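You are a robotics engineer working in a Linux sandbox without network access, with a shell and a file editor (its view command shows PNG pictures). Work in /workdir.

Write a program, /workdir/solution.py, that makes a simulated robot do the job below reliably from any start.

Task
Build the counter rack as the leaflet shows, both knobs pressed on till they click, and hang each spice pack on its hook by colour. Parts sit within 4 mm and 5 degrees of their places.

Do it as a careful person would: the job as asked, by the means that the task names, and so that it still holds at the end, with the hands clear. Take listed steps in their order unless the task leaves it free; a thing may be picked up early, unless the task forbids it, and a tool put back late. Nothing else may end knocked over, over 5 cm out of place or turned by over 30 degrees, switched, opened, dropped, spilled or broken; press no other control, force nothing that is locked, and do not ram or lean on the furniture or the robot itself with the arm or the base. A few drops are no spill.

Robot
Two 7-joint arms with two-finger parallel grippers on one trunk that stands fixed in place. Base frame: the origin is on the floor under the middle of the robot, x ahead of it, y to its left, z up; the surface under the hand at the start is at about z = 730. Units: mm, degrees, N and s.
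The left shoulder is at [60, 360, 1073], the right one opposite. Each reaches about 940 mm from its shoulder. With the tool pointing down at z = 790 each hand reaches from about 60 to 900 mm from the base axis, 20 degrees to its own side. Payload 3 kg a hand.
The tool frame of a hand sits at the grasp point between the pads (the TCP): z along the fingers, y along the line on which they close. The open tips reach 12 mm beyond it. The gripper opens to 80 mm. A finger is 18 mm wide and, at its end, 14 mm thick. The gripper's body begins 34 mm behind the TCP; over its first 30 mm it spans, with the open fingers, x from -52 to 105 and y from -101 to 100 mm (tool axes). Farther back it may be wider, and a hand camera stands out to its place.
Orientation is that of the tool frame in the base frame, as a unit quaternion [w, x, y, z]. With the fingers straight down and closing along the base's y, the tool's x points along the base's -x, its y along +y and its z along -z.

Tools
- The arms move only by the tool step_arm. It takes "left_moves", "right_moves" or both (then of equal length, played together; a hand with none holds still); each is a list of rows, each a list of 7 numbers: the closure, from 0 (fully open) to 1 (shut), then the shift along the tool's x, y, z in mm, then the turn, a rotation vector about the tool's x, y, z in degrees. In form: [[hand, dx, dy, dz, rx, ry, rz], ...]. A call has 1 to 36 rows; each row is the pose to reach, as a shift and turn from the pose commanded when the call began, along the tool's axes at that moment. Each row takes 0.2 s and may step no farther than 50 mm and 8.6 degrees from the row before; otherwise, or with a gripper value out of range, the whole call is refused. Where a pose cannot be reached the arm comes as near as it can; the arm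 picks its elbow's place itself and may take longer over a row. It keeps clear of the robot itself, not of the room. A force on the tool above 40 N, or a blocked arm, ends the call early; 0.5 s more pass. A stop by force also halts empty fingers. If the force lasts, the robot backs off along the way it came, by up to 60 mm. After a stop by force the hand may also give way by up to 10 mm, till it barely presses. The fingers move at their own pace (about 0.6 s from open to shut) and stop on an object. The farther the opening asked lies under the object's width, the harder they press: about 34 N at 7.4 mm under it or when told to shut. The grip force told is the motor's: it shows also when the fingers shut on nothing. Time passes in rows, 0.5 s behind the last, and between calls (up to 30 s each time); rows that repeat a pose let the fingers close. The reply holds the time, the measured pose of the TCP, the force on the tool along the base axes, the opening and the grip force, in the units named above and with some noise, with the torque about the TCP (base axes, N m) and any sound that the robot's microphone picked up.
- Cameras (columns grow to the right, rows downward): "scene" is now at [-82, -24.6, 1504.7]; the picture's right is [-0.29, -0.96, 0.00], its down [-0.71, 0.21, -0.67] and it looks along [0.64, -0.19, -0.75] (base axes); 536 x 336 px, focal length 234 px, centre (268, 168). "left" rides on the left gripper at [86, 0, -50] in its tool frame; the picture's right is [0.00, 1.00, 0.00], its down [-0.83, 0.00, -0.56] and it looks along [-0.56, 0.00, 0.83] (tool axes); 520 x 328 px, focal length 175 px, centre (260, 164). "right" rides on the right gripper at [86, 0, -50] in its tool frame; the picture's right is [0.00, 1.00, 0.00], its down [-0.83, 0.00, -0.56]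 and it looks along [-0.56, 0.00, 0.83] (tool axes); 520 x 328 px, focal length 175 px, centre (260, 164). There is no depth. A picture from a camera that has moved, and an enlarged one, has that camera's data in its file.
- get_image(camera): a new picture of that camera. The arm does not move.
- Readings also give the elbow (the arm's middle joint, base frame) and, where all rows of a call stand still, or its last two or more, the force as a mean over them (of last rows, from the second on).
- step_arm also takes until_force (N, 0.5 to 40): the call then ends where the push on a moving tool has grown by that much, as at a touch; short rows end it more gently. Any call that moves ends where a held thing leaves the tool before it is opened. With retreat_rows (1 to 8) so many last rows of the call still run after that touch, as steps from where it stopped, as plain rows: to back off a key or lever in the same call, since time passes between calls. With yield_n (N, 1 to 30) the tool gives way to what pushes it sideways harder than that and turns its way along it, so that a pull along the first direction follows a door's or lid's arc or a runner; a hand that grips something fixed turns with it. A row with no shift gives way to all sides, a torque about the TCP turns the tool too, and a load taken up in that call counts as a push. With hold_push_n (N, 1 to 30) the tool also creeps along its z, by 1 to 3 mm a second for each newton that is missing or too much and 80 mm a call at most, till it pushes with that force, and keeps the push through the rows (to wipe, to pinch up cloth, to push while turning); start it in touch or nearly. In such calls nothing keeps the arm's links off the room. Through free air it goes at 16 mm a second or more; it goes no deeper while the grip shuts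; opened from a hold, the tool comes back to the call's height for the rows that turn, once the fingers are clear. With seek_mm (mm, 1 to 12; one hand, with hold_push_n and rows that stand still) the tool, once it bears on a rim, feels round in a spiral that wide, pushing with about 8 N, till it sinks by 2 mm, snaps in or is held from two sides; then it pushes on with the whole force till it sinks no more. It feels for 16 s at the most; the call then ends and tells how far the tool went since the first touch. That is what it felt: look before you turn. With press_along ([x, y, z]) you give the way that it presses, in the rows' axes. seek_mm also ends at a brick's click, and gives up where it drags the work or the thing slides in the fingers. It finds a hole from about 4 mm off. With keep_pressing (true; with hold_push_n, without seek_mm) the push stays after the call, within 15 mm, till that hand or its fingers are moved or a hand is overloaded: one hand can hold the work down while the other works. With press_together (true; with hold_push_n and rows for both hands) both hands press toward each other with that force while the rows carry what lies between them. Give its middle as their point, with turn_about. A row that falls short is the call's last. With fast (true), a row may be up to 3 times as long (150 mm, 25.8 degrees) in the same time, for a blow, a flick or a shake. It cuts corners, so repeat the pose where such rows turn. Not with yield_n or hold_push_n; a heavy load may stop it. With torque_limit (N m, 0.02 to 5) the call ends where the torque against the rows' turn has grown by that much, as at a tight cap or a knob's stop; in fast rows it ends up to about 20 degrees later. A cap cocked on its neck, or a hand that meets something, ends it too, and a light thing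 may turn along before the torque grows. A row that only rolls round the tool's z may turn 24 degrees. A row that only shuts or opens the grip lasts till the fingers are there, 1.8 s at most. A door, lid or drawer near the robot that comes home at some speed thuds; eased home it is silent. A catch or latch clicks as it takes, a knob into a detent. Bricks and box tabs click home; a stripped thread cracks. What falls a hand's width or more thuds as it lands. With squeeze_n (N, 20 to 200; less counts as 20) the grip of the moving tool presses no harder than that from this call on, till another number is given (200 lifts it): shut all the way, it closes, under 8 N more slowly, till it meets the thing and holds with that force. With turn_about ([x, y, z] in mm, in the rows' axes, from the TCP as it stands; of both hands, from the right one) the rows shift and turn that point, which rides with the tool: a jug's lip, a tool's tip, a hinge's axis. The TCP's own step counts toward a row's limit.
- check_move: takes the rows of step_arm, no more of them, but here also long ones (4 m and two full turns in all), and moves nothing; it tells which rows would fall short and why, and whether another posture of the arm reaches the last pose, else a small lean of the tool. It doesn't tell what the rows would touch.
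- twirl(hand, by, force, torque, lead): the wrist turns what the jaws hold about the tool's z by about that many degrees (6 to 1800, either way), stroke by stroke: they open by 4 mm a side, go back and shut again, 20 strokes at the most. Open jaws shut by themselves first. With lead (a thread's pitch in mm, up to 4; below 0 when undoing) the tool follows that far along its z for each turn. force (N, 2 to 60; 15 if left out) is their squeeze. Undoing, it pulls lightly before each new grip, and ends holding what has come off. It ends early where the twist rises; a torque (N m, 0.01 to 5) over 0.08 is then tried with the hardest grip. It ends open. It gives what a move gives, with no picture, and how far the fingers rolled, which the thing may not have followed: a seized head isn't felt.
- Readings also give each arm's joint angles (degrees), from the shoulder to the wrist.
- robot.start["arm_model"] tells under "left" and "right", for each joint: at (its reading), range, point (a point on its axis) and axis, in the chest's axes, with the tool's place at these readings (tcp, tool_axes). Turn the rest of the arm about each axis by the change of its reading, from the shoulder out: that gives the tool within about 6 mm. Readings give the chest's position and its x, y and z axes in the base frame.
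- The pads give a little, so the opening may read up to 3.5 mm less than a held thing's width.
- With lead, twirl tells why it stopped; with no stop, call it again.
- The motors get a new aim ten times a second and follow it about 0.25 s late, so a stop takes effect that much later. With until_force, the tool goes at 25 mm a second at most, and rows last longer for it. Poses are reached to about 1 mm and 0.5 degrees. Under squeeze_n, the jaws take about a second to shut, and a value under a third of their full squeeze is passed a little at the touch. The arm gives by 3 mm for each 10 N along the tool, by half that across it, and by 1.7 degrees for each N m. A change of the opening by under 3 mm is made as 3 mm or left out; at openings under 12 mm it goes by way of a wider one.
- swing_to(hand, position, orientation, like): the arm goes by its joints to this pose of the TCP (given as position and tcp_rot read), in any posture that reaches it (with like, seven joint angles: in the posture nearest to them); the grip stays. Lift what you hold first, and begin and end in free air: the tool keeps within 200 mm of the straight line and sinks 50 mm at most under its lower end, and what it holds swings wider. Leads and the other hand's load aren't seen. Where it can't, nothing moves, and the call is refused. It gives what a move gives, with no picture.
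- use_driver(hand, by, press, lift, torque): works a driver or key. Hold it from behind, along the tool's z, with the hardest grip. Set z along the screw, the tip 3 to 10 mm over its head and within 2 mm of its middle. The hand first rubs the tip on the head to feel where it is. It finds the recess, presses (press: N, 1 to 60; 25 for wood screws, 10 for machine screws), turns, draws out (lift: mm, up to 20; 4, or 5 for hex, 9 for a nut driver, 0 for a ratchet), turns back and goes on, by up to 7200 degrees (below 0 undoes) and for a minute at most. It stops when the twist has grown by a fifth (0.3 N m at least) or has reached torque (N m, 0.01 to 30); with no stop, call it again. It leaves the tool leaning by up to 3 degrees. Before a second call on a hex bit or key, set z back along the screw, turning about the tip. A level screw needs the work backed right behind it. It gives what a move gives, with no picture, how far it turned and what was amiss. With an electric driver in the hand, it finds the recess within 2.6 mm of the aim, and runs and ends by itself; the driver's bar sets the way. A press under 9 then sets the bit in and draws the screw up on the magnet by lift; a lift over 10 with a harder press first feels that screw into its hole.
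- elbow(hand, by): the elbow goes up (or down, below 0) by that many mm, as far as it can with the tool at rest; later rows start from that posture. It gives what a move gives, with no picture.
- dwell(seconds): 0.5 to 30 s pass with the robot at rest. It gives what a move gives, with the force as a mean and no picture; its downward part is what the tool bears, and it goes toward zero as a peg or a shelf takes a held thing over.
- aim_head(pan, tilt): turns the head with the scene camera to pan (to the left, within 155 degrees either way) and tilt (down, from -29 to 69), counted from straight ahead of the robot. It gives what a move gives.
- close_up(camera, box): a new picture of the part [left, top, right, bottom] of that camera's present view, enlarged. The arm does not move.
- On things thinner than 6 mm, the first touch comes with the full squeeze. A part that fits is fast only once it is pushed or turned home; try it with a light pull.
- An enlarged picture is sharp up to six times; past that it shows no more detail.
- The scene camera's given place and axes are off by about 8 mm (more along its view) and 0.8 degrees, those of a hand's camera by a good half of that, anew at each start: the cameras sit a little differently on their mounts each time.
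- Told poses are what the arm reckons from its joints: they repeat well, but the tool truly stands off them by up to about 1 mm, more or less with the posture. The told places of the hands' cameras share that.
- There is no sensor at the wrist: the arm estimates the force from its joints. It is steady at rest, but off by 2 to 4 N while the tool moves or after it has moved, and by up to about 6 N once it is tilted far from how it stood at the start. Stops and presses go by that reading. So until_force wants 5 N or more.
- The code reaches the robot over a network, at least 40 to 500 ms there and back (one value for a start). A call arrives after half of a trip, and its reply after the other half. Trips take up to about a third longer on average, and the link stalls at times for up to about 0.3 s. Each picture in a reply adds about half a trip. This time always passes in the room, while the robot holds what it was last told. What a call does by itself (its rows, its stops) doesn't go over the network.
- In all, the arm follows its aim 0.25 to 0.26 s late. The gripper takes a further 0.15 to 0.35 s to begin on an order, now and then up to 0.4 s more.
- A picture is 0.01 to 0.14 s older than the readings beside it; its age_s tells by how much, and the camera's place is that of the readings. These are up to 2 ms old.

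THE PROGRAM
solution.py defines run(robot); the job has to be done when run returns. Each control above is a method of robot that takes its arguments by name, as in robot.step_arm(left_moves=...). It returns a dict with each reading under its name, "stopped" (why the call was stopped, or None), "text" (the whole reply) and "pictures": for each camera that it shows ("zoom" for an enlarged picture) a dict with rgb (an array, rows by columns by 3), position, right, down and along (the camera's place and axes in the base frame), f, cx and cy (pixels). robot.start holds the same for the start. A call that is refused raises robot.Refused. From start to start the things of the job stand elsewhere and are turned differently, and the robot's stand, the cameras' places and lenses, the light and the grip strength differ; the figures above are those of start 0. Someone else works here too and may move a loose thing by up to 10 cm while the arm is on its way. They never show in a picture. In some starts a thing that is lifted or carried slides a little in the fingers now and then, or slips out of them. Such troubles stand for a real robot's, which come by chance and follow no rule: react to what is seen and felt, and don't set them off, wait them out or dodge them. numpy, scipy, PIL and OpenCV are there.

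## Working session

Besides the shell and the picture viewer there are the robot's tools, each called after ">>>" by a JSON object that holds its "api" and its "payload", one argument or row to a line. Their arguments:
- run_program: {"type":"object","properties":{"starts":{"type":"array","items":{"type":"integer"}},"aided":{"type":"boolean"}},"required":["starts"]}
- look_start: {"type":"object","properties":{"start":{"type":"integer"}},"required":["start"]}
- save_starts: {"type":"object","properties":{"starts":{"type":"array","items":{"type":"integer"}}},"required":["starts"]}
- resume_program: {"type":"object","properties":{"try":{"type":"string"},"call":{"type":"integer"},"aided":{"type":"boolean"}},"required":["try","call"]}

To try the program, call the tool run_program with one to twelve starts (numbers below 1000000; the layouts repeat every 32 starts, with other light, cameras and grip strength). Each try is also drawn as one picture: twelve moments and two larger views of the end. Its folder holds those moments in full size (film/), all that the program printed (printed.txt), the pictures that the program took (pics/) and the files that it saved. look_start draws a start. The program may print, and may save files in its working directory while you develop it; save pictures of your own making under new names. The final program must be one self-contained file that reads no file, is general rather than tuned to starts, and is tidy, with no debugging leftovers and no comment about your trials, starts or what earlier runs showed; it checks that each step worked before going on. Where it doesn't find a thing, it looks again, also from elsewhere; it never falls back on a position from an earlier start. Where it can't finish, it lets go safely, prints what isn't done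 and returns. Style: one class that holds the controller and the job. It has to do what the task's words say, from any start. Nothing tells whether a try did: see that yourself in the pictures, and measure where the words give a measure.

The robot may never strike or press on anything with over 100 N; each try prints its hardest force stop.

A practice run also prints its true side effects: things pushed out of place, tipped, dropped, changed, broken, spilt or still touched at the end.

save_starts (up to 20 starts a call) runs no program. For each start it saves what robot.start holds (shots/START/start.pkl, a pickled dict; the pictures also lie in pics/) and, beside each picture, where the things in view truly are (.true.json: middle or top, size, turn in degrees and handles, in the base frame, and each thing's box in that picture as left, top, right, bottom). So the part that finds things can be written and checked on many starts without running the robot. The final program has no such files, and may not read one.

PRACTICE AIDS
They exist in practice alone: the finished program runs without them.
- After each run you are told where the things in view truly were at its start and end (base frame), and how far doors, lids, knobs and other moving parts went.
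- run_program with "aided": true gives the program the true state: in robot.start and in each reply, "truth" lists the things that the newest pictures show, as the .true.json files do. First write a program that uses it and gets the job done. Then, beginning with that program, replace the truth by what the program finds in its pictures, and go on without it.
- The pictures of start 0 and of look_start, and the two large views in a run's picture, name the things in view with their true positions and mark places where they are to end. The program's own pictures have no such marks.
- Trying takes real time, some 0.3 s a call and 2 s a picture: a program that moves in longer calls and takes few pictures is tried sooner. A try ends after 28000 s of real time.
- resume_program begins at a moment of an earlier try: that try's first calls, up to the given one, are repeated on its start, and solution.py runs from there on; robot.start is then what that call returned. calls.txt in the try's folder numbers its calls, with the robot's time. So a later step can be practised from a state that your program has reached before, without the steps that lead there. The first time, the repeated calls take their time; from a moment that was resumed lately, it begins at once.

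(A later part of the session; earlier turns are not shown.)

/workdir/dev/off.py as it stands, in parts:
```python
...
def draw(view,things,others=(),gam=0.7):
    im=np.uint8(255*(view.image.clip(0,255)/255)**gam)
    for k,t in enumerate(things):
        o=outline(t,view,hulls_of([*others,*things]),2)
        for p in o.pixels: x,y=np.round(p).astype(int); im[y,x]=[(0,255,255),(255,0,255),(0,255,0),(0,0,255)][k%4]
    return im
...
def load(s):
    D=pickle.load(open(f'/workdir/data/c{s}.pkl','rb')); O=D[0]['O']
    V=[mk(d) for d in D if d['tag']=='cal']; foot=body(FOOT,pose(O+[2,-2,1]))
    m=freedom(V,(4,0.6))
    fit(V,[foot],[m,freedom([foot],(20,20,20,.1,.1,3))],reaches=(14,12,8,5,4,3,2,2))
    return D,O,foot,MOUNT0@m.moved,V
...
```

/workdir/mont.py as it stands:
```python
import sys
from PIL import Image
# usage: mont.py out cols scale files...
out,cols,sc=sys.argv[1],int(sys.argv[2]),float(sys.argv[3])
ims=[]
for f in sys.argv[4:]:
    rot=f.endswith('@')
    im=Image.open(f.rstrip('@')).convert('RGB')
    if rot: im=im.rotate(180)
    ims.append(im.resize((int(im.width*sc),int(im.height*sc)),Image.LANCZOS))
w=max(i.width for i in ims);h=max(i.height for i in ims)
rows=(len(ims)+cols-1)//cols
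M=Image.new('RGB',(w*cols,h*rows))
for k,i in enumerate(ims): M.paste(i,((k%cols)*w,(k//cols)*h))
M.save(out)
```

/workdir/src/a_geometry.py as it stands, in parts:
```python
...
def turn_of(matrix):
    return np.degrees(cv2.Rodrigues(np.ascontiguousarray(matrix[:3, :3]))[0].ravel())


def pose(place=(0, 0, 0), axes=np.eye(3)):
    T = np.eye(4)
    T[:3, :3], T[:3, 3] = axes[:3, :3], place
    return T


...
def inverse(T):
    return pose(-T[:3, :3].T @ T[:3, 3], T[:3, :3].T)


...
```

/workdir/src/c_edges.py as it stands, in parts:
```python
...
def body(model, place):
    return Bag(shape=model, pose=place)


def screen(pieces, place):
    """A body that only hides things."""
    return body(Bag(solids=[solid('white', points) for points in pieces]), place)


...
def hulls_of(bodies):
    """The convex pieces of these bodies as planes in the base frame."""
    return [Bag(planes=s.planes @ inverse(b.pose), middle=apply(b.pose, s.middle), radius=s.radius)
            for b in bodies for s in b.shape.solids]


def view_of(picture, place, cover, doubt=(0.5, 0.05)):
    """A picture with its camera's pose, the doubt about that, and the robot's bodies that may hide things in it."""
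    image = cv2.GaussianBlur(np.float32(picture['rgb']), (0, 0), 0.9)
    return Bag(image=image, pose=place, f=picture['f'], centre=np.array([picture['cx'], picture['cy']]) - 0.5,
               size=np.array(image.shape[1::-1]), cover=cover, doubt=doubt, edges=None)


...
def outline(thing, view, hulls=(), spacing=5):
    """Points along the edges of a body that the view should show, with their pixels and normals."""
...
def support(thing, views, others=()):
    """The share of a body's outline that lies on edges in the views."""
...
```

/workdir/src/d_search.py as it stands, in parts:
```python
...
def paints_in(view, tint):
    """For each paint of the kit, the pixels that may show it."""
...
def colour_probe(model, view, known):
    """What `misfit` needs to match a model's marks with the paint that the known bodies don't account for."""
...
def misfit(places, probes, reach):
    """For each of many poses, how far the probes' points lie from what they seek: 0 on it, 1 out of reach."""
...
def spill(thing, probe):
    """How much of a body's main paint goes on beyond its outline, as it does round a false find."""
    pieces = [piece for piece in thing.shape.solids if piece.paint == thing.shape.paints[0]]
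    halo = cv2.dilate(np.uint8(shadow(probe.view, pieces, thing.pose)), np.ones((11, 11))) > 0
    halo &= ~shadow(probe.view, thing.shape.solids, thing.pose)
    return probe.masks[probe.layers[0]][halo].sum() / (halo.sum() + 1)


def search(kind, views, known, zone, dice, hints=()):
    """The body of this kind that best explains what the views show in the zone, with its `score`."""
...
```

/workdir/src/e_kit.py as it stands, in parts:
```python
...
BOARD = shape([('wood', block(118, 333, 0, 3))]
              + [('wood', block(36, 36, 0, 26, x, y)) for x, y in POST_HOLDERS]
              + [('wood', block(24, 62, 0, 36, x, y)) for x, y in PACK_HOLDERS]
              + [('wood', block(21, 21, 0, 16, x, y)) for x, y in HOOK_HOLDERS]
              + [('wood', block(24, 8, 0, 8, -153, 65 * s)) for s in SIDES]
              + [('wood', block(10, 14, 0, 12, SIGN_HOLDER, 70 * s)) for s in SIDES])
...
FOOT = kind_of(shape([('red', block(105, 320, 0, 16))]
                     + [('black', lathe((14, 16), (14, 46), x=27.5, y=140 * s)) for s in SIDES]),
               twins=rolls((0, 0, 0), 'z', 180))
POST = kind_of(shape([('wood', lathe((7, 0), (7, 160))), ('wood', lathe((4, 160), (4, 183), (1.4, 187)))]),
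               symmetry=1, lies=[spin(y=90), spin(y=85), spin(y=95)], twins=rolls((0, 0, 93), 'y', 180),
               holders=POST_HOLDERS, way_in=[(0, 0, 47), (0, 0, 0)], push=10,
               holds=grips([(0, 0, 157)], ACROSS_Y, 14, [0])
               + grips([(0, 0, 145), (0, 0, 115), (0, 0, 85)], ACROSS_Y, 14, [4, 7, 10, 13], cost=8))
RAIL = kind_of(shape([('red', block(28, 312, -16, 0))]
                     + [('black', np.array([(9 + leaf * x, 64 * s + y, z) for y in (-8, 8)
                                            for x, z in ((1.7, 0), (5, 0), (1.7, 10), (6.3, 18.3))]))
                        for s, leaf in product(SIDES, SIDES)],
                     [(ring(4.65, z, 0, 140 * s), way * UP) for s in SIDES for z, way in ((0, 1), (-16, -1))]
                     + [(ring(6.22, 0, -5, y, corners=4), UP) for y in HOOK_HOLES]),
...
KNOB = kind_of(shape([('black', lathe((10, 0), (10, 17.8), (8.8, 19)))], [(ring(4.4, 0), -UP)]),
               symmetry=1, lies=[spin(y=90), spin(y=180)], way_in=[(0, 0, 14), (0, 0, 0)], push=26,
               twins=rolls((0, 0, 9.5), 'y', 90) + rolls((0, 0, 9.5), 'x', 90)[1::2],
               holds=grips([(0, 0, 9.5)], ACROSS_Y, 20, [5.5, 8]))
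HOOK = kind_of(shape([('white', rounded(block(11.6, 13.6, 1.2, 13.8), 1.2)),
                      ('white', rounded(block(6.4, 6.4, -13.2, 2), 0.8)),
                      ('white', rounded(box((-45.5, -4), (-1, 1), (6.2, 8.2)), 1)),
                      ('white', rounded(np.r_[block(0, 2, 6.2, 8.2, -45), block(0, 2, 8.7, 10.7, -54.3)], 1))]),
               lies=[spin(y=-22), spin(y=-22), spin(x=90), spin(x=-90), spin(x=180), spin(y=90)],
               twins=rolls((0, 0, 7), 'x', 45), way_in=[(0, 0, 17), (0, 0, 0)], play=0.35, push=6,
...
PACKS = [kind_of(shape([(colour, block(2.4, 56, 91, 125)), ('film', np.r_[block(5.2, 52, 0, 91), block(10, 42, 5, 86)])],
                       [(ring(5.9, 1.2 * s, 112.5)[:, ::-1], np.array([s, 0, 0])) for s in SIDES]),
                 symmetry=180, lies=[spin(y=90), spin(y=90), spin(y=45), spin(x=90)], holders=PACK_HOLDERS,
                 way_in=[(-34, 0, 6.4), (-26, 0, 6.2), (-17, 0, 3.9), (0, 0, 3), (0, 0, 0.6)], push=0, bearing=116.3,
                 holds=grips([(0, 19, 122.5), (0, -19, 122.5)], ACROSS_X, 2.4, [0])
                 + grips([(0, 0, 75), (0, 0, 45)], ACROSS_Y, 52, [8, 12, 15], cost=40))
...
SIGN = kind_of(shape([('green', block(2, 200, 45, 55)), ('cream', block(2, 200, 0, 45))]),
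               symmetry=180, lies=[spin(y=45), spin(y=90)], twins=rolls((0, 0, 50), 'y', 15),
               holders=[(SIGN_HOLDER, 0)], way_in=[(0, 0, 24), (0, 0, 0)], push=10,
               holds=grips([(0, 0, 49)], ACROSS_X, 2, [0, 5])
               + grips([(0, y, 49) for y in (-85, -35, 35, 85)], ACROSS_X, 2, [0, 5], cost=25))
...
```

```bash
cd /workdir && cut -c1-190 runs/012_start0/log.txt | head -150
```

```text
  12 c6 foot [ 544.1 -285.2  740.     0.     0.    -1.3]
  48 c18     elbow 53.20026773107111   [-1.2, -1.6, -0.1] [-181.3  -32.8  282.7] y10 l[-0.  0.]
  49 c19 calibrate right 6 [-1.9 -2.  -5.5 -0.6 -0.4 -0.5] [ 546.2 -279.7  743.5   -0.     0.     0.2] [ 22.1 -30.9]
  59 c21     step_arm  stopped in row 19 (right hand): the force on the tool changed by as mu  [-0.5, -1.4, 0.0] [ 0.1 -0.  24.4] y0 l[ 0. -0.]
  61 c22 feel -3.572013581811575
  61 c22 calibrate right 6 [-0.  -0.1  3.2  0.1 -0.  -0.1] [ 546.4 -279.8  739.9   -0.     0.     0.3] [ 22.1 -30.9]
  71 c26 calibrate scene 3 [ 5.3 -0.8 -2.6 -0.1 -0.3  0.1] [ 546.4 -279.8  739.9   -0.     0.     0.3] [ 13.4 -26.7]
  71 c26 ===== left post
  86 c31   search pepper 0.49 [ -84.7 -240.  -0.9][-179.1  2.7  0.1]
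  86 c31   search turmeric 0.55 [  2. -237.5  1.1][-178.9  0.5  -1.1]
  87 c31   search chilli 0.54 [ -86. -331.1  0.2][ 1.6 -1.6 -1.8]
  87 c31   search cinnamon 0.55 [  2.9 -329.3  0.7][ 1.3 -0.8 -0.8]
  88 c31   search post 0.55 [ 70.9 -214.3  0.4][ 0.8 -0.  0. ]
  90 c31   search hook 0.26 [ 172.7 -203.6  3.1][-52.4 82.7 36.2]
  93 c31   search pepper 0.49 [ -85.8 -239.9  0.1][-179.6  1.8  -0.1]
  94 c31   search hook 0.23 [ 172.2 -204.6  4.3][-72.7 79.6 17.9]
  96 c31   search knob 0.49 [-219.4 -141.8  3.7][-11.1  0.9 -37.4]
  96 c31   search knob 0.38 [ 68.4 -218.5  -0.6][-176.3  42.1 -25.2]
  96 c31 survey d001 [ -45. -270.   20.] missing ['post', 'rail', 'hook', 'hook', 'hook', 'hook', 'sign']
 118 c36   search rail 0.39 [-154.9  0.4  5.8][ 0.3  8.7 179.4]
 119 c36   search sign 0.52 [108.  -1.5 -0.4][179.9  1.  0.2]
 122 c36   search rail 0.59 [-152.2  0.4  23.4][-0.  0.3 0. ]
 124 c36 survey d002 [-45.  -0.  20.] missing ['post', 'hook', 'hook', 'hook', 'hook']
 143 c41   search post 0.57 [ 74. 215.  -1.3][-0.9 0.  0.3]
 144 c41   search hook 0.68 [ 9. 226. 15.][-0.2 1.4 10.3]
 144 c41   search hook 0.55 [ 22.9 301.8 14.7][54.4 -7. 14.4]
 145 c41   search hook 0.51 [-107.4 328.4  13.9][105.5 -23.5  3.1]
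 145 c41   search hook 0.42 [-24. 409.7 26.1][-27.6 -35.6 19. ]
 146 c41   search hook 0.40 [-25.1 409.4 28.4][-25.2 -19.1 179.1]
 146 c41 survey d003 [-45. 290.  20.] missing []
 159 c46   search post 0.68 [ 73.3 215.6 -1.1][ 0.8 -0.1 0.1]
 159 c46 locate d004 post
 164 c46 plan left post 58 5.5s right w 14 [ 73.1 215.3 155.9] y56 l[-25.  17.] 32 23 -> [ 27.5 140.  161. ] y-169 l[  6. -29.] 32 35
 175 c49   measure d005 0.86 free [ 0.5 -1.   0.9  0.   0.  -0.9] base 
 182 c53   grip 13.1 [-1.9, 0.9, -0.5] [ 26.  44.   8.  78. -16.  87. -18.]
 201 c57   measure d006 0.94 hand [ 1.7  0.3 -1.  -0.  -0.3 -0.2] base [ 0.9  0.  -0.4  0.1 -0.  -0.1]
 211 c63   measure d007 0.93 hand [-0.2  0.  -0.   0.   0.  -0.1] base [ 0.8  0.2 -0.2  0.2  0.  -0. ]
 234 c66     step_arm  stopped in row 5 (right hand): the force on the tool changed by as muc  [0.8, -3.6, 2.8] [ 27.1 140.2 160.4] y-169 l[  6. -30.]
 234 c66   press True False from [ 0.3  0.1 46.6] to [-0.4 -0.2  1.2] [0.8, -3.6, 2.8]
 241 c70   measure d008 0.93 free [ 0.6  0.1 -0.8  0.3 -0.1 -0.6] base [ 0.1  0.5  0.1  0.2 -0.   0. ]
 241 c70   offset 0.27 [-0.9  0.7  0.2 -0.2  0.1 -0.4]
 241 c70 ===== right post
 255 c75   search post 0.43 [ 72.4 -215.  -0.6][-4.7 -0.2 -0. ]
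 255 c75 locate d009 post
 259 c75 plan right post 58 4.3s right w 14 [  71.8 -214.8  156.4] y-4 l[ 2. 30.] 32 22 -> [  27.5 -140.   161. ] y41 l[-20.  23.] 32 35
 269 c78   measure d010 0.91 free [-0.9  0.   1.  -0.1  0.   0.1] base 
 277 c81   grip 12.8 [-2.8, -1.9, -0.2] [-7. 34. -6. 94. -1. 81. -9.]
 286 c84   measure d011 0.92 hand [-1.5  0.5  0.3 -0.   0.4  0.3] base [-0.8 -0.2 -0.3  0.1  0.1  0.2]
 292 c87   measure d012 0.91 hand [-0.1  0.   0.1  0.   0.1 -0.1] base [-0.7 -0.1 -0.3  0.   0.1  0.2]
 309 c90     step_arm  stopped in row 6 (right hand): the force on the tool changed by as muc  [-1.5, -0.2, -0.7] [  27.1 -140.3  161.9] y40 l[-19.  23.]
 309 c90   press True False from [ 0.3 -0.2 47.1] to [1. 1. 0.] [-1.5, -0.2, -0.7]
 317 c94   measure d013 0.92 free [-1.1 -0.7  1.   0.2 -0.   0.1] base [-0.7 -0.1  0.4  0.   0.1  0.2]
 317 c94   offset 0.09 [ 0.1 -0.2  0.3  0.1  0.1  0.1]
 317 c94 ===== rail
 330 c99   search rail 0.74 [-152.4  0.7  23.1][ 0. -0.1 0.1]
 330 c99 locate d014 rail
 330 c99 plan rail 56 0.6s right w 28 [-152.4    0.7   20.6] y90 l[ 0. -0.] 46 32 -> [ 27.5  -0.  177.5] y90 l[ 0. -0.] 46 23
 339 c102   measure d015 0.87 free [-0.4 -0.7  0.3  0.  -0.3 -0.1] base 
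 346 c104   grip 27.5 [-2.2, 0.5, 0.2] [ 17.  17.   0. 163.  15.   0. -88.]
 357 c107   measure d016 0.90 hand [ 0.3  0.5  0.5 -0.1  0.2 -0.2] base [-2.2  0.7  0.3 -0.1 -0.1 -0. ]
 365 c111   measure d017 0.87 hand [-0.   0.  -0.1  0.1 -0.2 -0. ] base [-1.4  0.5 -0.4 -0.1 -0.1 -0.1]
 380 c113     step_arm  stopped in row 20 (right hand): the force on the tool changed by as mu  [0.1, -0.9, 0.1] [ 26.8   1.3 177.1] y90 l[0. 0.]
 380 c113   press True False from [-0.3 -0.5 33.1] to [ 0.1  0.5 -0.3] [0.1, -0.9, 0.1]
 388 c117   measure d018 0.87 free [ 0.3 -0.6 -0.1  0.1 -0.5  0.2] base [-0.7  0.5 -0.9 -0.1 -0.1  0. ]
 388 c117   offset 0.11 [-0.2 -0.1  0.1  0.1 -0.5  0.2]
 388 c117 ===== left knob
 400 c122   search knob 0.76 [-217.3 -134.   0.1][75.5 0.  0.5]
 400 c122 locate d019 knob
 412 c122 plan left knob 93 11.3s right w 20 [-215.2 -134.9   17.3] y-24 l[ 6. 14.] 38 44 -> [ 26.3 139.3 198.4] y176 l[ -1. -15.] 38 44
 432 c126   measure d020 0.90 free [-0.   0.7 -0.6 -1.5 -1.3 -1.1] base 
 437 c129   grip 19.2 [-1.0, -0.8, 0.6] [  9.  14. -14. 165.  26.  16.  -6.]
 463 c133   measure d021 0.88 hand [-0.8  0.5  0.4 -0.3  0.9  0. ] base [ 0.2  0.2 -1.1 -0.2 -0.4 -0. ]
 470 c137   measure d022 0.86 hand [-0.5 -0.   0.   0.2  2.1  0.1] base [ 0.5  0.4 -1.7 -0.2  0.   0. ]
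 486 c139     step_arm   : snap [1.4, -1.1, 16.0] [ 29.3 141.4 196.7] y175 l[ -1. -12.]
 489 c140   press True False from [ 0.4 -0.  14.6] to [ 1.6  1.1 -0.8] [0.8, -1.0, 19.5]
 497 c144   measure d023 0.83 free [-2.9 -1.1  0.5  0.3 -0.8 -0.5] base [-0.1  0.6 -1.9 -0.1 -0.   0. ]
 497 c144   offset 0.24 [-0.6 -0.2 -0.   0.7 -0.9  0.5]
 497 c144 ===== right knob
 511 c149   search knob 0.32 [ 69.8 -206.7  7.7][-97.3 32.9 -11. ]
 511 c149   lose knob [ 68.4 -218.5  -0.6][-176.3  42.1 -25.2]
 511 c149 locate d024 knob
 511 c149 TROUBLE RuntimeError('the part is not where it was seen')
 514 c150 ===== right knob
 526 c155   search knob 0.36 [ 81.4 -231.9  4.1][149.6 56.1 62.9]
 527 c155   search knob 0.30 [ 88.3 -220.9  4.2][-174.6  60.2  3.3]
 527 c155 survey d025 [  62.9 -222.9   20. ] missing []
 540 c160   search knob 0.27 [ 68.1 -206.3  8.3][-60.  41.7  7.3]
 540 c160   lose knob [ 88.3 -220.9  4.2][-174.6  60.2  3.3]
 540 c160 locate d026 knob
 540 c160 TROUBLE RuntimeError('the part is not where it was seen')
 542 c161 ===== right knob
 555 c166   search knob 0.36 [ 78.4 -229.9  -1.4][-31.2 -34.2 -51. ]
 556 c166   search knob 0.42 [ 88. -223.1  1.7][ 17.7 -46.8 -8.3]
 556 c166 survey d027 [  80.  -221.1   20. ] missing []
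 570 c171   search knob 0.28 [ 87.1 -222.3  0.9][ 20.3 -53.5 -1.5]
 570 c171   lose knob [ 88. -223.1  1.7][ 17.7 -46.8 -8.3]
 570 c171 locate d028 knob
 570 c171 TROUBLE RuntimeError('the part is not where it was seen')
 572 c172 ===== right knob
 583 c177   search knob 0.30 [ 83.6 -223.7  3.9][-159.6  27.2 -11.9]
 583 c177   search knob 0.39 [ 81.5 -215.6  10.1][ 115.9  59.9 -154.7]
 583 c177 survey d029 [  81.  -223.8   20. ] missing []
 595 c182   search knob 0.34 [ 78.8 -216.5  6.9][-142.5  24.8  19.1]
 595 c182   lose knob [ 81.5 -215.6  10.1][ 115.9  59.9 -154.7]
 595 c182 locate d030 knob
 595 c182 TROUBLE RuntimeError('the part is not where it was seen')
 598 c183 ===== right knob
 613 c188   search knob 0.36 [ 74.1 -220.9  12.1][ 55.9 -39.4 138.7]
 613 c188 survey d031 [  81.1 -224.    20. ] missing []
 625 c193   search knob 0.26 [ 74.3 -220.5  11.6][ 56.4 -39.9 135.9]
 625 c193   lose knob [ 74.1 -220.9  12.1][ 55.9 -39.4 138.7]
 625 c193 locate d032 knob
 625 c193 TROUBLE RuntimeError('the part is not where it was seen')
 627 c194 ===== right knob
 638 c199   search knob 0.32 [ 73.5 -220.2  11.6][176.5 58.1 174.9]
 639 c199   search knob 0.31 [ 73.6 -219.8  11.8][174.2 58.5 172.7]
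 639 c199 survey d033 [  81.8 -220.7   20. ] missing []
 649 c204   search knob 0.35 [ 75.7 -212.1  6.8][-53.8  5.7 22.1]
 649 c204   lose knob [ 73.6 -219.8  11.8][174.2 58.5 172.7]
 649 c204 locate d034 knob
 649 c204 TROUBLE RuntimeError('the part is not where it was seen')
 652 c205 ===== right knob
 663 c210   search knob 0.22 [ 77.5 -224.9  -2.3][32.7 35.8 -7.7]
 663 c210   search knob 0.33 [ 73.4 -217.6  22.5][-119.  13.5 146.5]
 663 c210 survey d035 [  81.7 -219.4   20. ] missing []
 674 c215   lose knob [ 73.4 -217.6  22.5][-119.  13.5 146.5]
 674 c215 locate d036 knob
 674 c215 TROUBLE RuntimeError('the part is not where it was seen')
 677 c216 ===== right knob
 687 c221   search knob 0.35 [ 77.8 -227.5  -0.6][-46.9 -22.1 -45.7]
 687 c221   search knob 0.29 [ 80.6 -225.6  1. ][167.  -5.2 45.4]
 687 c221 survey d037 [  69.7 -213.4   20. ] missing ['knob']
 701 c226 survey d038 [ -45. -270.   20.] missing ['knob']
 713 c231 survey d039 [-45.  -0.  20.] missing ['knob']
 725 c236 survey d040 [-45. 290.  20.] missing ['knob']
 742 c243 survey d041 [-160.  200.   20.] missing ['knob']
 765 c250   search knob 0.29 [ 9.2 287.2  3.4][-56.1 62.5 20.5]
 765 c250   search knob 0.25 [ 10.1 271.3  6. ][-56. -81.3 -30.6]
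 765 c250 survey d042 [ 50. 200.  20.] missing ['knob']
 776 c253     elbow 105.05364894194759   [-0.2, -1.1, 1.1] [-86.7 282.7 287.3] y124 l[-6. -4.]
 790 c258   search knob 0.82 [-152.4 254.6  -0.2][76.5 -0.  0.8]
 790 c258 survey d043 [-160.  400.   20.] missing []
 804 c263   search knob 0.88 [-153.8 256.  -1.4][76.6 0.  0.1]
 804 c263 locate d044 knob
 810 c263 plan right knob 66 5.6s right w 20 [-154.6  254.1   15.8] y65 l[14. -6.] 38 21 -> [  25.1 -139.8  198.5] y-4 l[ -1. -15.] 38 41
 824 c266   measure d045 0.93 free [ 1.2 -0.5 -0.1  0.7 -0.7 -1.2] base 
 832 c270   grip 19.2 [0.1, -2.3, 0.3] [  57.   30.   -2.  135.   93.    3. -101.]
 858 c274   measure d046 0.89 hand [ 0.8  0.5 -0.3  0.1  0.5  0.2] base [-1.1  0.2 -0.6  0.2  0.3  0. ]
 865 c277   measure d047 0.93 hand [-0.1  0.   0.1  0.2 -0.3 -0.1] base [ 0.   0.1 -1.6  0.1  0.2  0. ]
 884 c279     step_arm  stopped in row 21 (right hand): the force on the tool changed by as mu : snap [1.7, -0.5, 3.5] [  28.1 -140.3  196.4] y-4 l[ -1. -15.]
```

View /workdir/runs/012_start0/film.png

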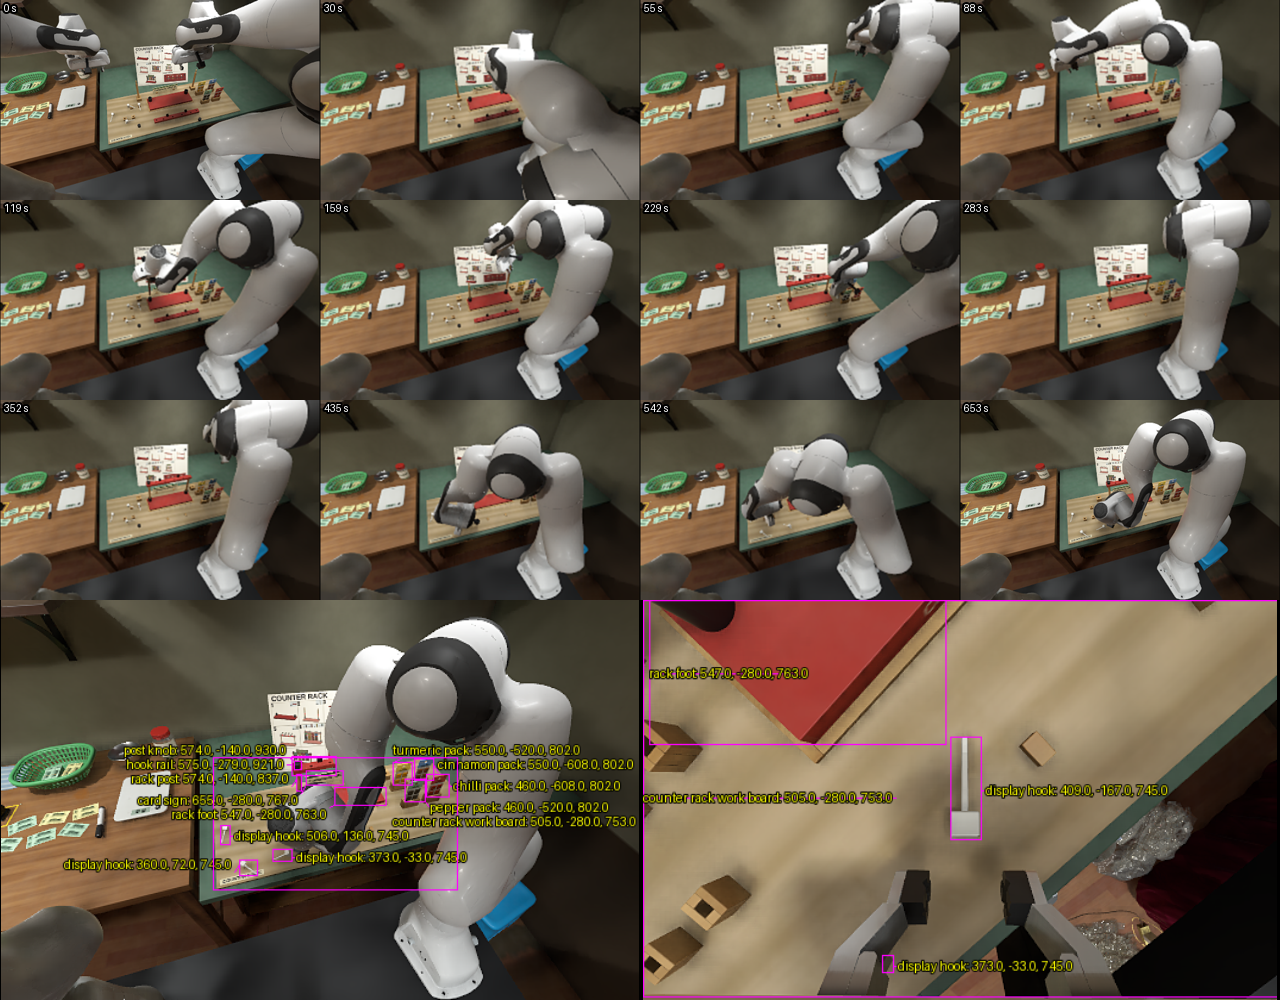

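```bash
cd /workdir && cut -c1-190 runs/012_start0/log.txt | sed -n '151,200p'; cd runs/012_start0; python /workdir/mont.py /tmp/a.png 1 1 d001_survey.jpg d002_survey.jpg d003_survey.jpg d009_locate.jpg
```

```text
 884 c279   press True False from [-0.4  0.3 14.1] to [ 2.3 -0.  -0.5] [1.7, -0.5, 3.5]
 891 c283   measure d048 0.96 free [-2.   0.7 -0.2 -0.2 -0.3  1.1] base [ 0.1  0.6 -1.4  0.2  0.3 -0. ]
 891 c283   offset 0.24 [ 0.3  0.2 -0.9 -0.3 -0.4 -0.1]
 891 c283 ===== hook 1
 910 c289   search hook 0.70 [ 9.1 224.9 15.1][-0.7 -0.8 1.4]
 910 c289 locate d049 hook
 911 c289 plan hook 1 inf 1.4s
 912 c289 plan None 65 0.5s right w 16 [  3.9 224.6  31.2] y179 l[  1. -31.] 34 39 -> [-185.7  188.2   30.4] y45 l[-20.  20.] 34 21
 925 c293   measure d050 0.89 free [ 0.2 -0.9 -0.3 -1.8 -0.2  0.4] base 
 932 c296   grip 15.4 [1.1, -1.2, 0.7] [ 69.  45. -44. 121. -79. -10. -58.]
 965 c301 ===== hook 1
 979 c306   search hook 0.51 [ 23.8 299.5 12.7][53.9 -4.8 0.4]
 979 c306 locate d051 hook
 981 c306 plan hook 1 inf 2.3s
 982 c306 plan None 31 0.5s right w 16 [ 24.2 299.9  27. ] y54 l[-8.  6.] 34 17 -> [-159.5  376.4   28.3] y45 l[-11.  11.] 34 14
 996 c309   measure d052 0.86 free [ 0.9  0.6 -1.4 -1.3 -0.6 -0.2] base 
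1007 c315   grip 15.4 [-1.1, -0.4, -0.5] [ 59.  49. -24.  95.  19.  50. -26.]
1023 c319 ===== hook 1
1036 c324   search hook 0.53 [-106.5 327.8  14.3][103.5 -21.9  1.1]
1036 c324 locate d053 hook
1038 c324 plan hook 1 inf 1.3s
1038 c324 plan None 66 0.3s right w 16 [-105.2  324.    31.2] y104 l[6. 3.] 34 45 -> [-148.3  279.9   31.1] y-0 l[ 0. 16.] 34 15
1047 c327   measure d054 0.87 free [ 0.1  1.4 -2.4 -0.9 -0.8 -0.4] base 
1055 c331   grip 15.4 [1.2, -0.9, 2.0] [ 72.  36. -23. 123.  44.  26. -90.]
1074 c335 ===== hook 1
1083 c338     elbow 55.81360674782718   [-1.2, 0.0, 0.6] [-158.    62.2  286.3] y97 l[-8. -1.]
1091 c341   search hook 0.50 [-182.3 191.4  13.3][-135.  -22.8  -1.6]
1091 c341 locate d055 hook
1093 c341 plan hook 1 inf 1.6s
1093 c341 plan None 28 0.4s right w 16 [-179.2  193.9   27.2] y44 l[-4.  7.] 34 10 -> [-149.2  159.9   28.2] y180 l[ 0. 16.] 34 18
1107 c345   measure d056 0.88 free [ 0.6  0.3 -1.2 -1.5 -1.   0.4] base 
1118 c351   grip 15.4 [-0.1, -0.8, 0.2] [ 73.  24. -26. 145.  26.  24. -22.]
1141 c356 ===== hook 1
1154 c361   search hook 0.71 [-162.1 280.  12.6][ -0.1 -22.3 -0.2]
1154 c361 locate d057 hook
1156 c361 plan hook 1 inf 1.5s
1156 c361 plan None 27 0.3s right w 16 [-165.8  280.    26.5] y180 l[-0. -7.] 34 11 -> [-175.1  214.2   28.2] y90 l[16. -0.] 34 15
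1163 c364   measure d058 0.65 free [ 0.9 -0.3 -0.   0.4 -0.5 -0.1] base 
1172 c369   grip 15.4 [1.8, -1.9, 1.5] [  61.   26.  -11.  142.   -8.    7. -122.]
1190 c373 ===== hook 1
1202 c378   search hook 0.52 [-159.4 160.4  14.6][ 2. -21.9 -0.3]
1202 c378 locate d059 hook
1204 c378 plan hook 1 inf 1.7s
1207 c378 plan None 39 2.6s right w 16 [-161.2  160.4   28.5] y2 l[-1.  8.] 34 14 -> [-162.4  136.6   27.7] y135 l[-20. -20.] 34 25
1217 c381   measure d060 0.90 free [ 0.4  1.6 -2.9  1.9 -1.4  0.6] base 
1224 c385   grip 15.4 [-0.4, -0.6, 1.1] [  7.  22.  23. 150. -15.  16.  41.]
1241 c390 ===== hook 1
```

View /tmp/a.png

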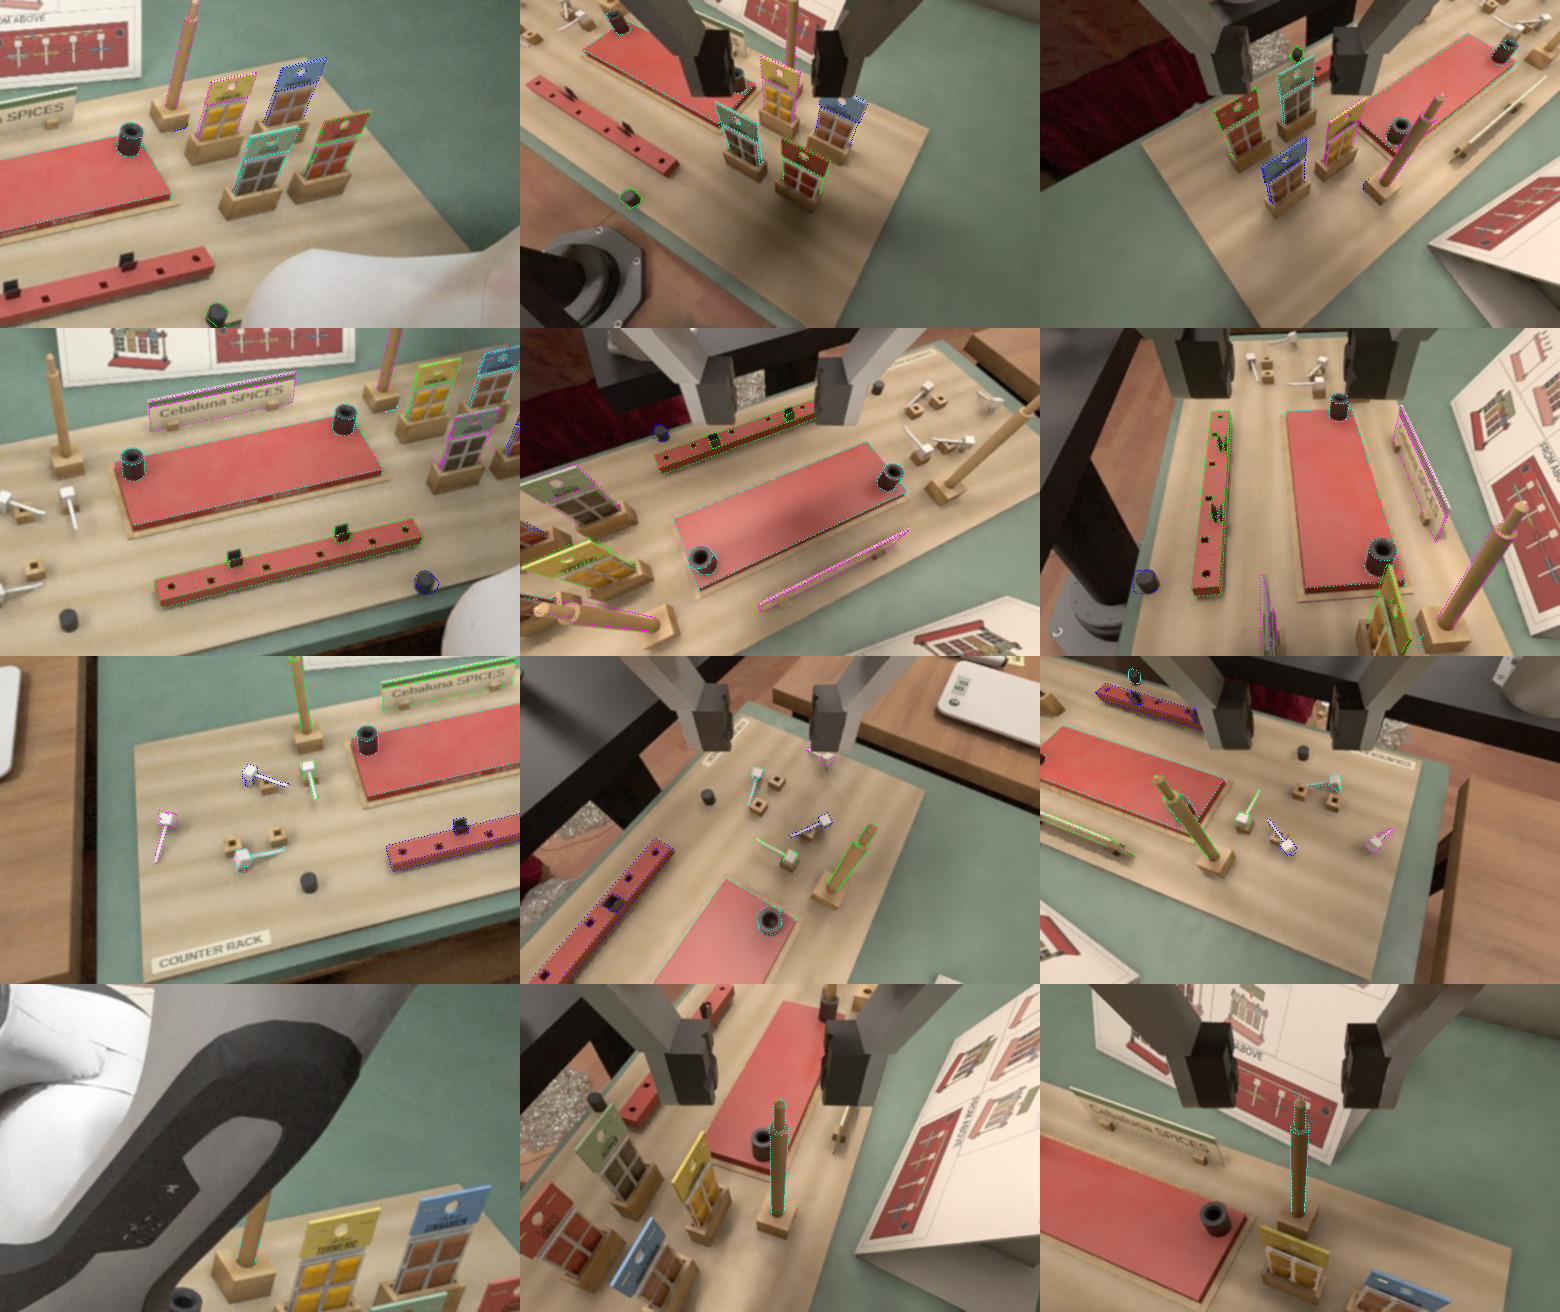

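```bash
cd /workdir && cat >> dev/off.py <<'E'
KINDS=dict(zip(['foot','post','rail','knob','hook','sign','pepper','turmeric','chilli','cinnamon'],[FOOT,POST,RAIL,KNOB,HOOK,SIGN,*PACKS]))
MODELS={k:v.shape for k,v in KINDS.items()}; MODELS['board']=BOARD
def replay(path):
    D=Bag(**pickle.load(open(path,'rb'))); V=[]
    for d in D.views:
        rgb=cv2.imdecode(d['png'],1)
        v=view_of(dict(rgb=rgb,f=d['f'],cx=d['centre'][0]+.5,cy=d['centre'][1]+.5),d['pose'],[screen(c,p) for c,p in d['cover']],d['doubt'])
        v.camera=d['camera']; v.rgb=rgb; v.paints=paints_in(v,D.tints[v.camera]); V.append(v)
    D.views=V; names=[n for n,p in D.bodies]; D.bodies=[body(MODELS[n],p) for n,p in D.bodies]
    for n,b in zip(names,D.bodies): b.name=n; b.kind=KINDS.get(n)
    D.board=[b for b in D.bodies if b.name=='board'][0]
    return D
def P(D,T):
    T=inverse(D.board.pose)@T
    return f"{T[:3,3].round(1)}{Rotation.from_matrix(T[:3,:3]).as_euler('ZYX',degrees=True).round(1)}"
def six(T): return np.r_[T[:3,3],turn_of(T)]
def show(D,things,others=None):
    return [draw(v,things,D.bodies if others is None else others)[::(1 if v.camera=='scene' else -1),::(1 if v.camera=='scene' else -1)] for v in D.views]
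E
cat > dev/t6.py <<'E'
from off import *
for f in sorted(glob.glob('/workdir/runs/012_start0/d*_locate.jpg')):
    D=replay(f.replace('_locate.jpg','.pkl')); k=KINDS[D.kind]
    t=search(k,D.views,D.bodies,D.zone,np.random.default_rng(0),[D.hint])
    if t.score<0: continue
    pr=[colour_probe(k.shape,v,D.bodies) for v in D.views]
    print(f[-15:-11],D.kind,round(t.score,2),'sup',np.array([support(t,[v],D.bodies) for v in D.views]),'share',np.array([outline(t,v,hulls_of(D.bodies)).share for v in D.views]),'col',np.array([misfit(t.pose[None],[p],3)[0] for p in pr]),'spill',np.array([spill(t,p) for p in pr]))
E
cd dev && python t6.py
```

```text
d004 post 0.68 sup [0.92 0.79 0.9 ] share [0.82 0.82 0.82] col [0.22 0.26 0.26] spill [0. 0. 0.]
d009 post 0.43 sup [0.77 0.91 0.92] share [0.1  0.84 0.82] col [0.5  0.45 0.46] spill [0. 0. 0.]
d014 rail 0.74 sup [0.85 0.93 0.91] share [0.95 0.96 0.97] col [0.13 0.2  0.18] spill [0. 0. 0.]
d019 knob 0.76 sup [0.79 0.89 0.96] share [1. 1. 1.] col [0.06 0.14 0.02] spill [0.19 0.   0.39]
d024 knob 0.37 sup [0.45 0.73 0.8 ] share [0.03 0.06 0.1 ] col [0.38 0.33 0.32] spill [0. 0. 0.]
d026 knob 0.22 sup [0.   0.89 0.  ] share [0.   0.24 0.  ] col [0.38 0.37 0.4 ] spill [0.   0.36 0.23]
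d028 knob 0.28 sup [0.   0.66 0.72] share [0.   0.42 0.22] col [0.39 0.41 0.39] spill [0.   0.09 0.12]
d030 knob 0.28 sup [0.65 0.49 0.74] share [0.07 0.06 0.15] col [0.44 0.34 0.34] spill [0.   0.13 0.  ]
d032 knob 0.26 sup [0.   0.86 0.  ] share [0.  0.3 0. ] col [0.37 0.32 0.41] spill [0.   0.18 0.23]
d034 knob 0.32 sup [0.   0.61 0.84] share [0.   0.02 0.14] col [0.4  0.34 0.29] spill [0.   0.   0.12]
d036 knob 0.19 sup [0.   0.78 0.  ] share [0.   0.08 0.  ] col [0.4  0.31 0.31] spill [0.02 0.   0.  ]
d044 knob 0.88 sup [0.95 0.66 0.68] share [1. 1. 1.] col [0.12 0.06 0.09] spill [0. 0. 0.]
d049 hook 0.7 sup [0.88 0.88 0.84] share [0.66 0.6  0.6 ] col [0.11 0.21 0.26] spill [0. 0. 0.]
d051 hook 0.51 sup [0.   0.86 0.87] share [0.   0.74 0.71] col [0.5  0.31 0.22] spill [0. 0. 0.]
d053 hook 0.53 sup [0.   0.71 0.81] share [0.   0.68 0.72] col [0.5  0.18 0.15] spill [0. 0. 0.]
d055 hook 0.49 sup [0.76 0.68 0.64] share [0.78 0.76 0.67] col [0.1  0.16 0.23] spill [0.22 0.   0.  ]
d057 hook 0.71 sup [0.77 0.8  0.79] share [0.69 0.76 0.75] col [0.05 0.05 0.21] spill [0. 0. 0.]
d059 hook 0.51 sup [0.   0.84 0.73] share [0.   0.74 0.79] col [0.5  0.07 0.26] spill [0. 0. 0.]
```

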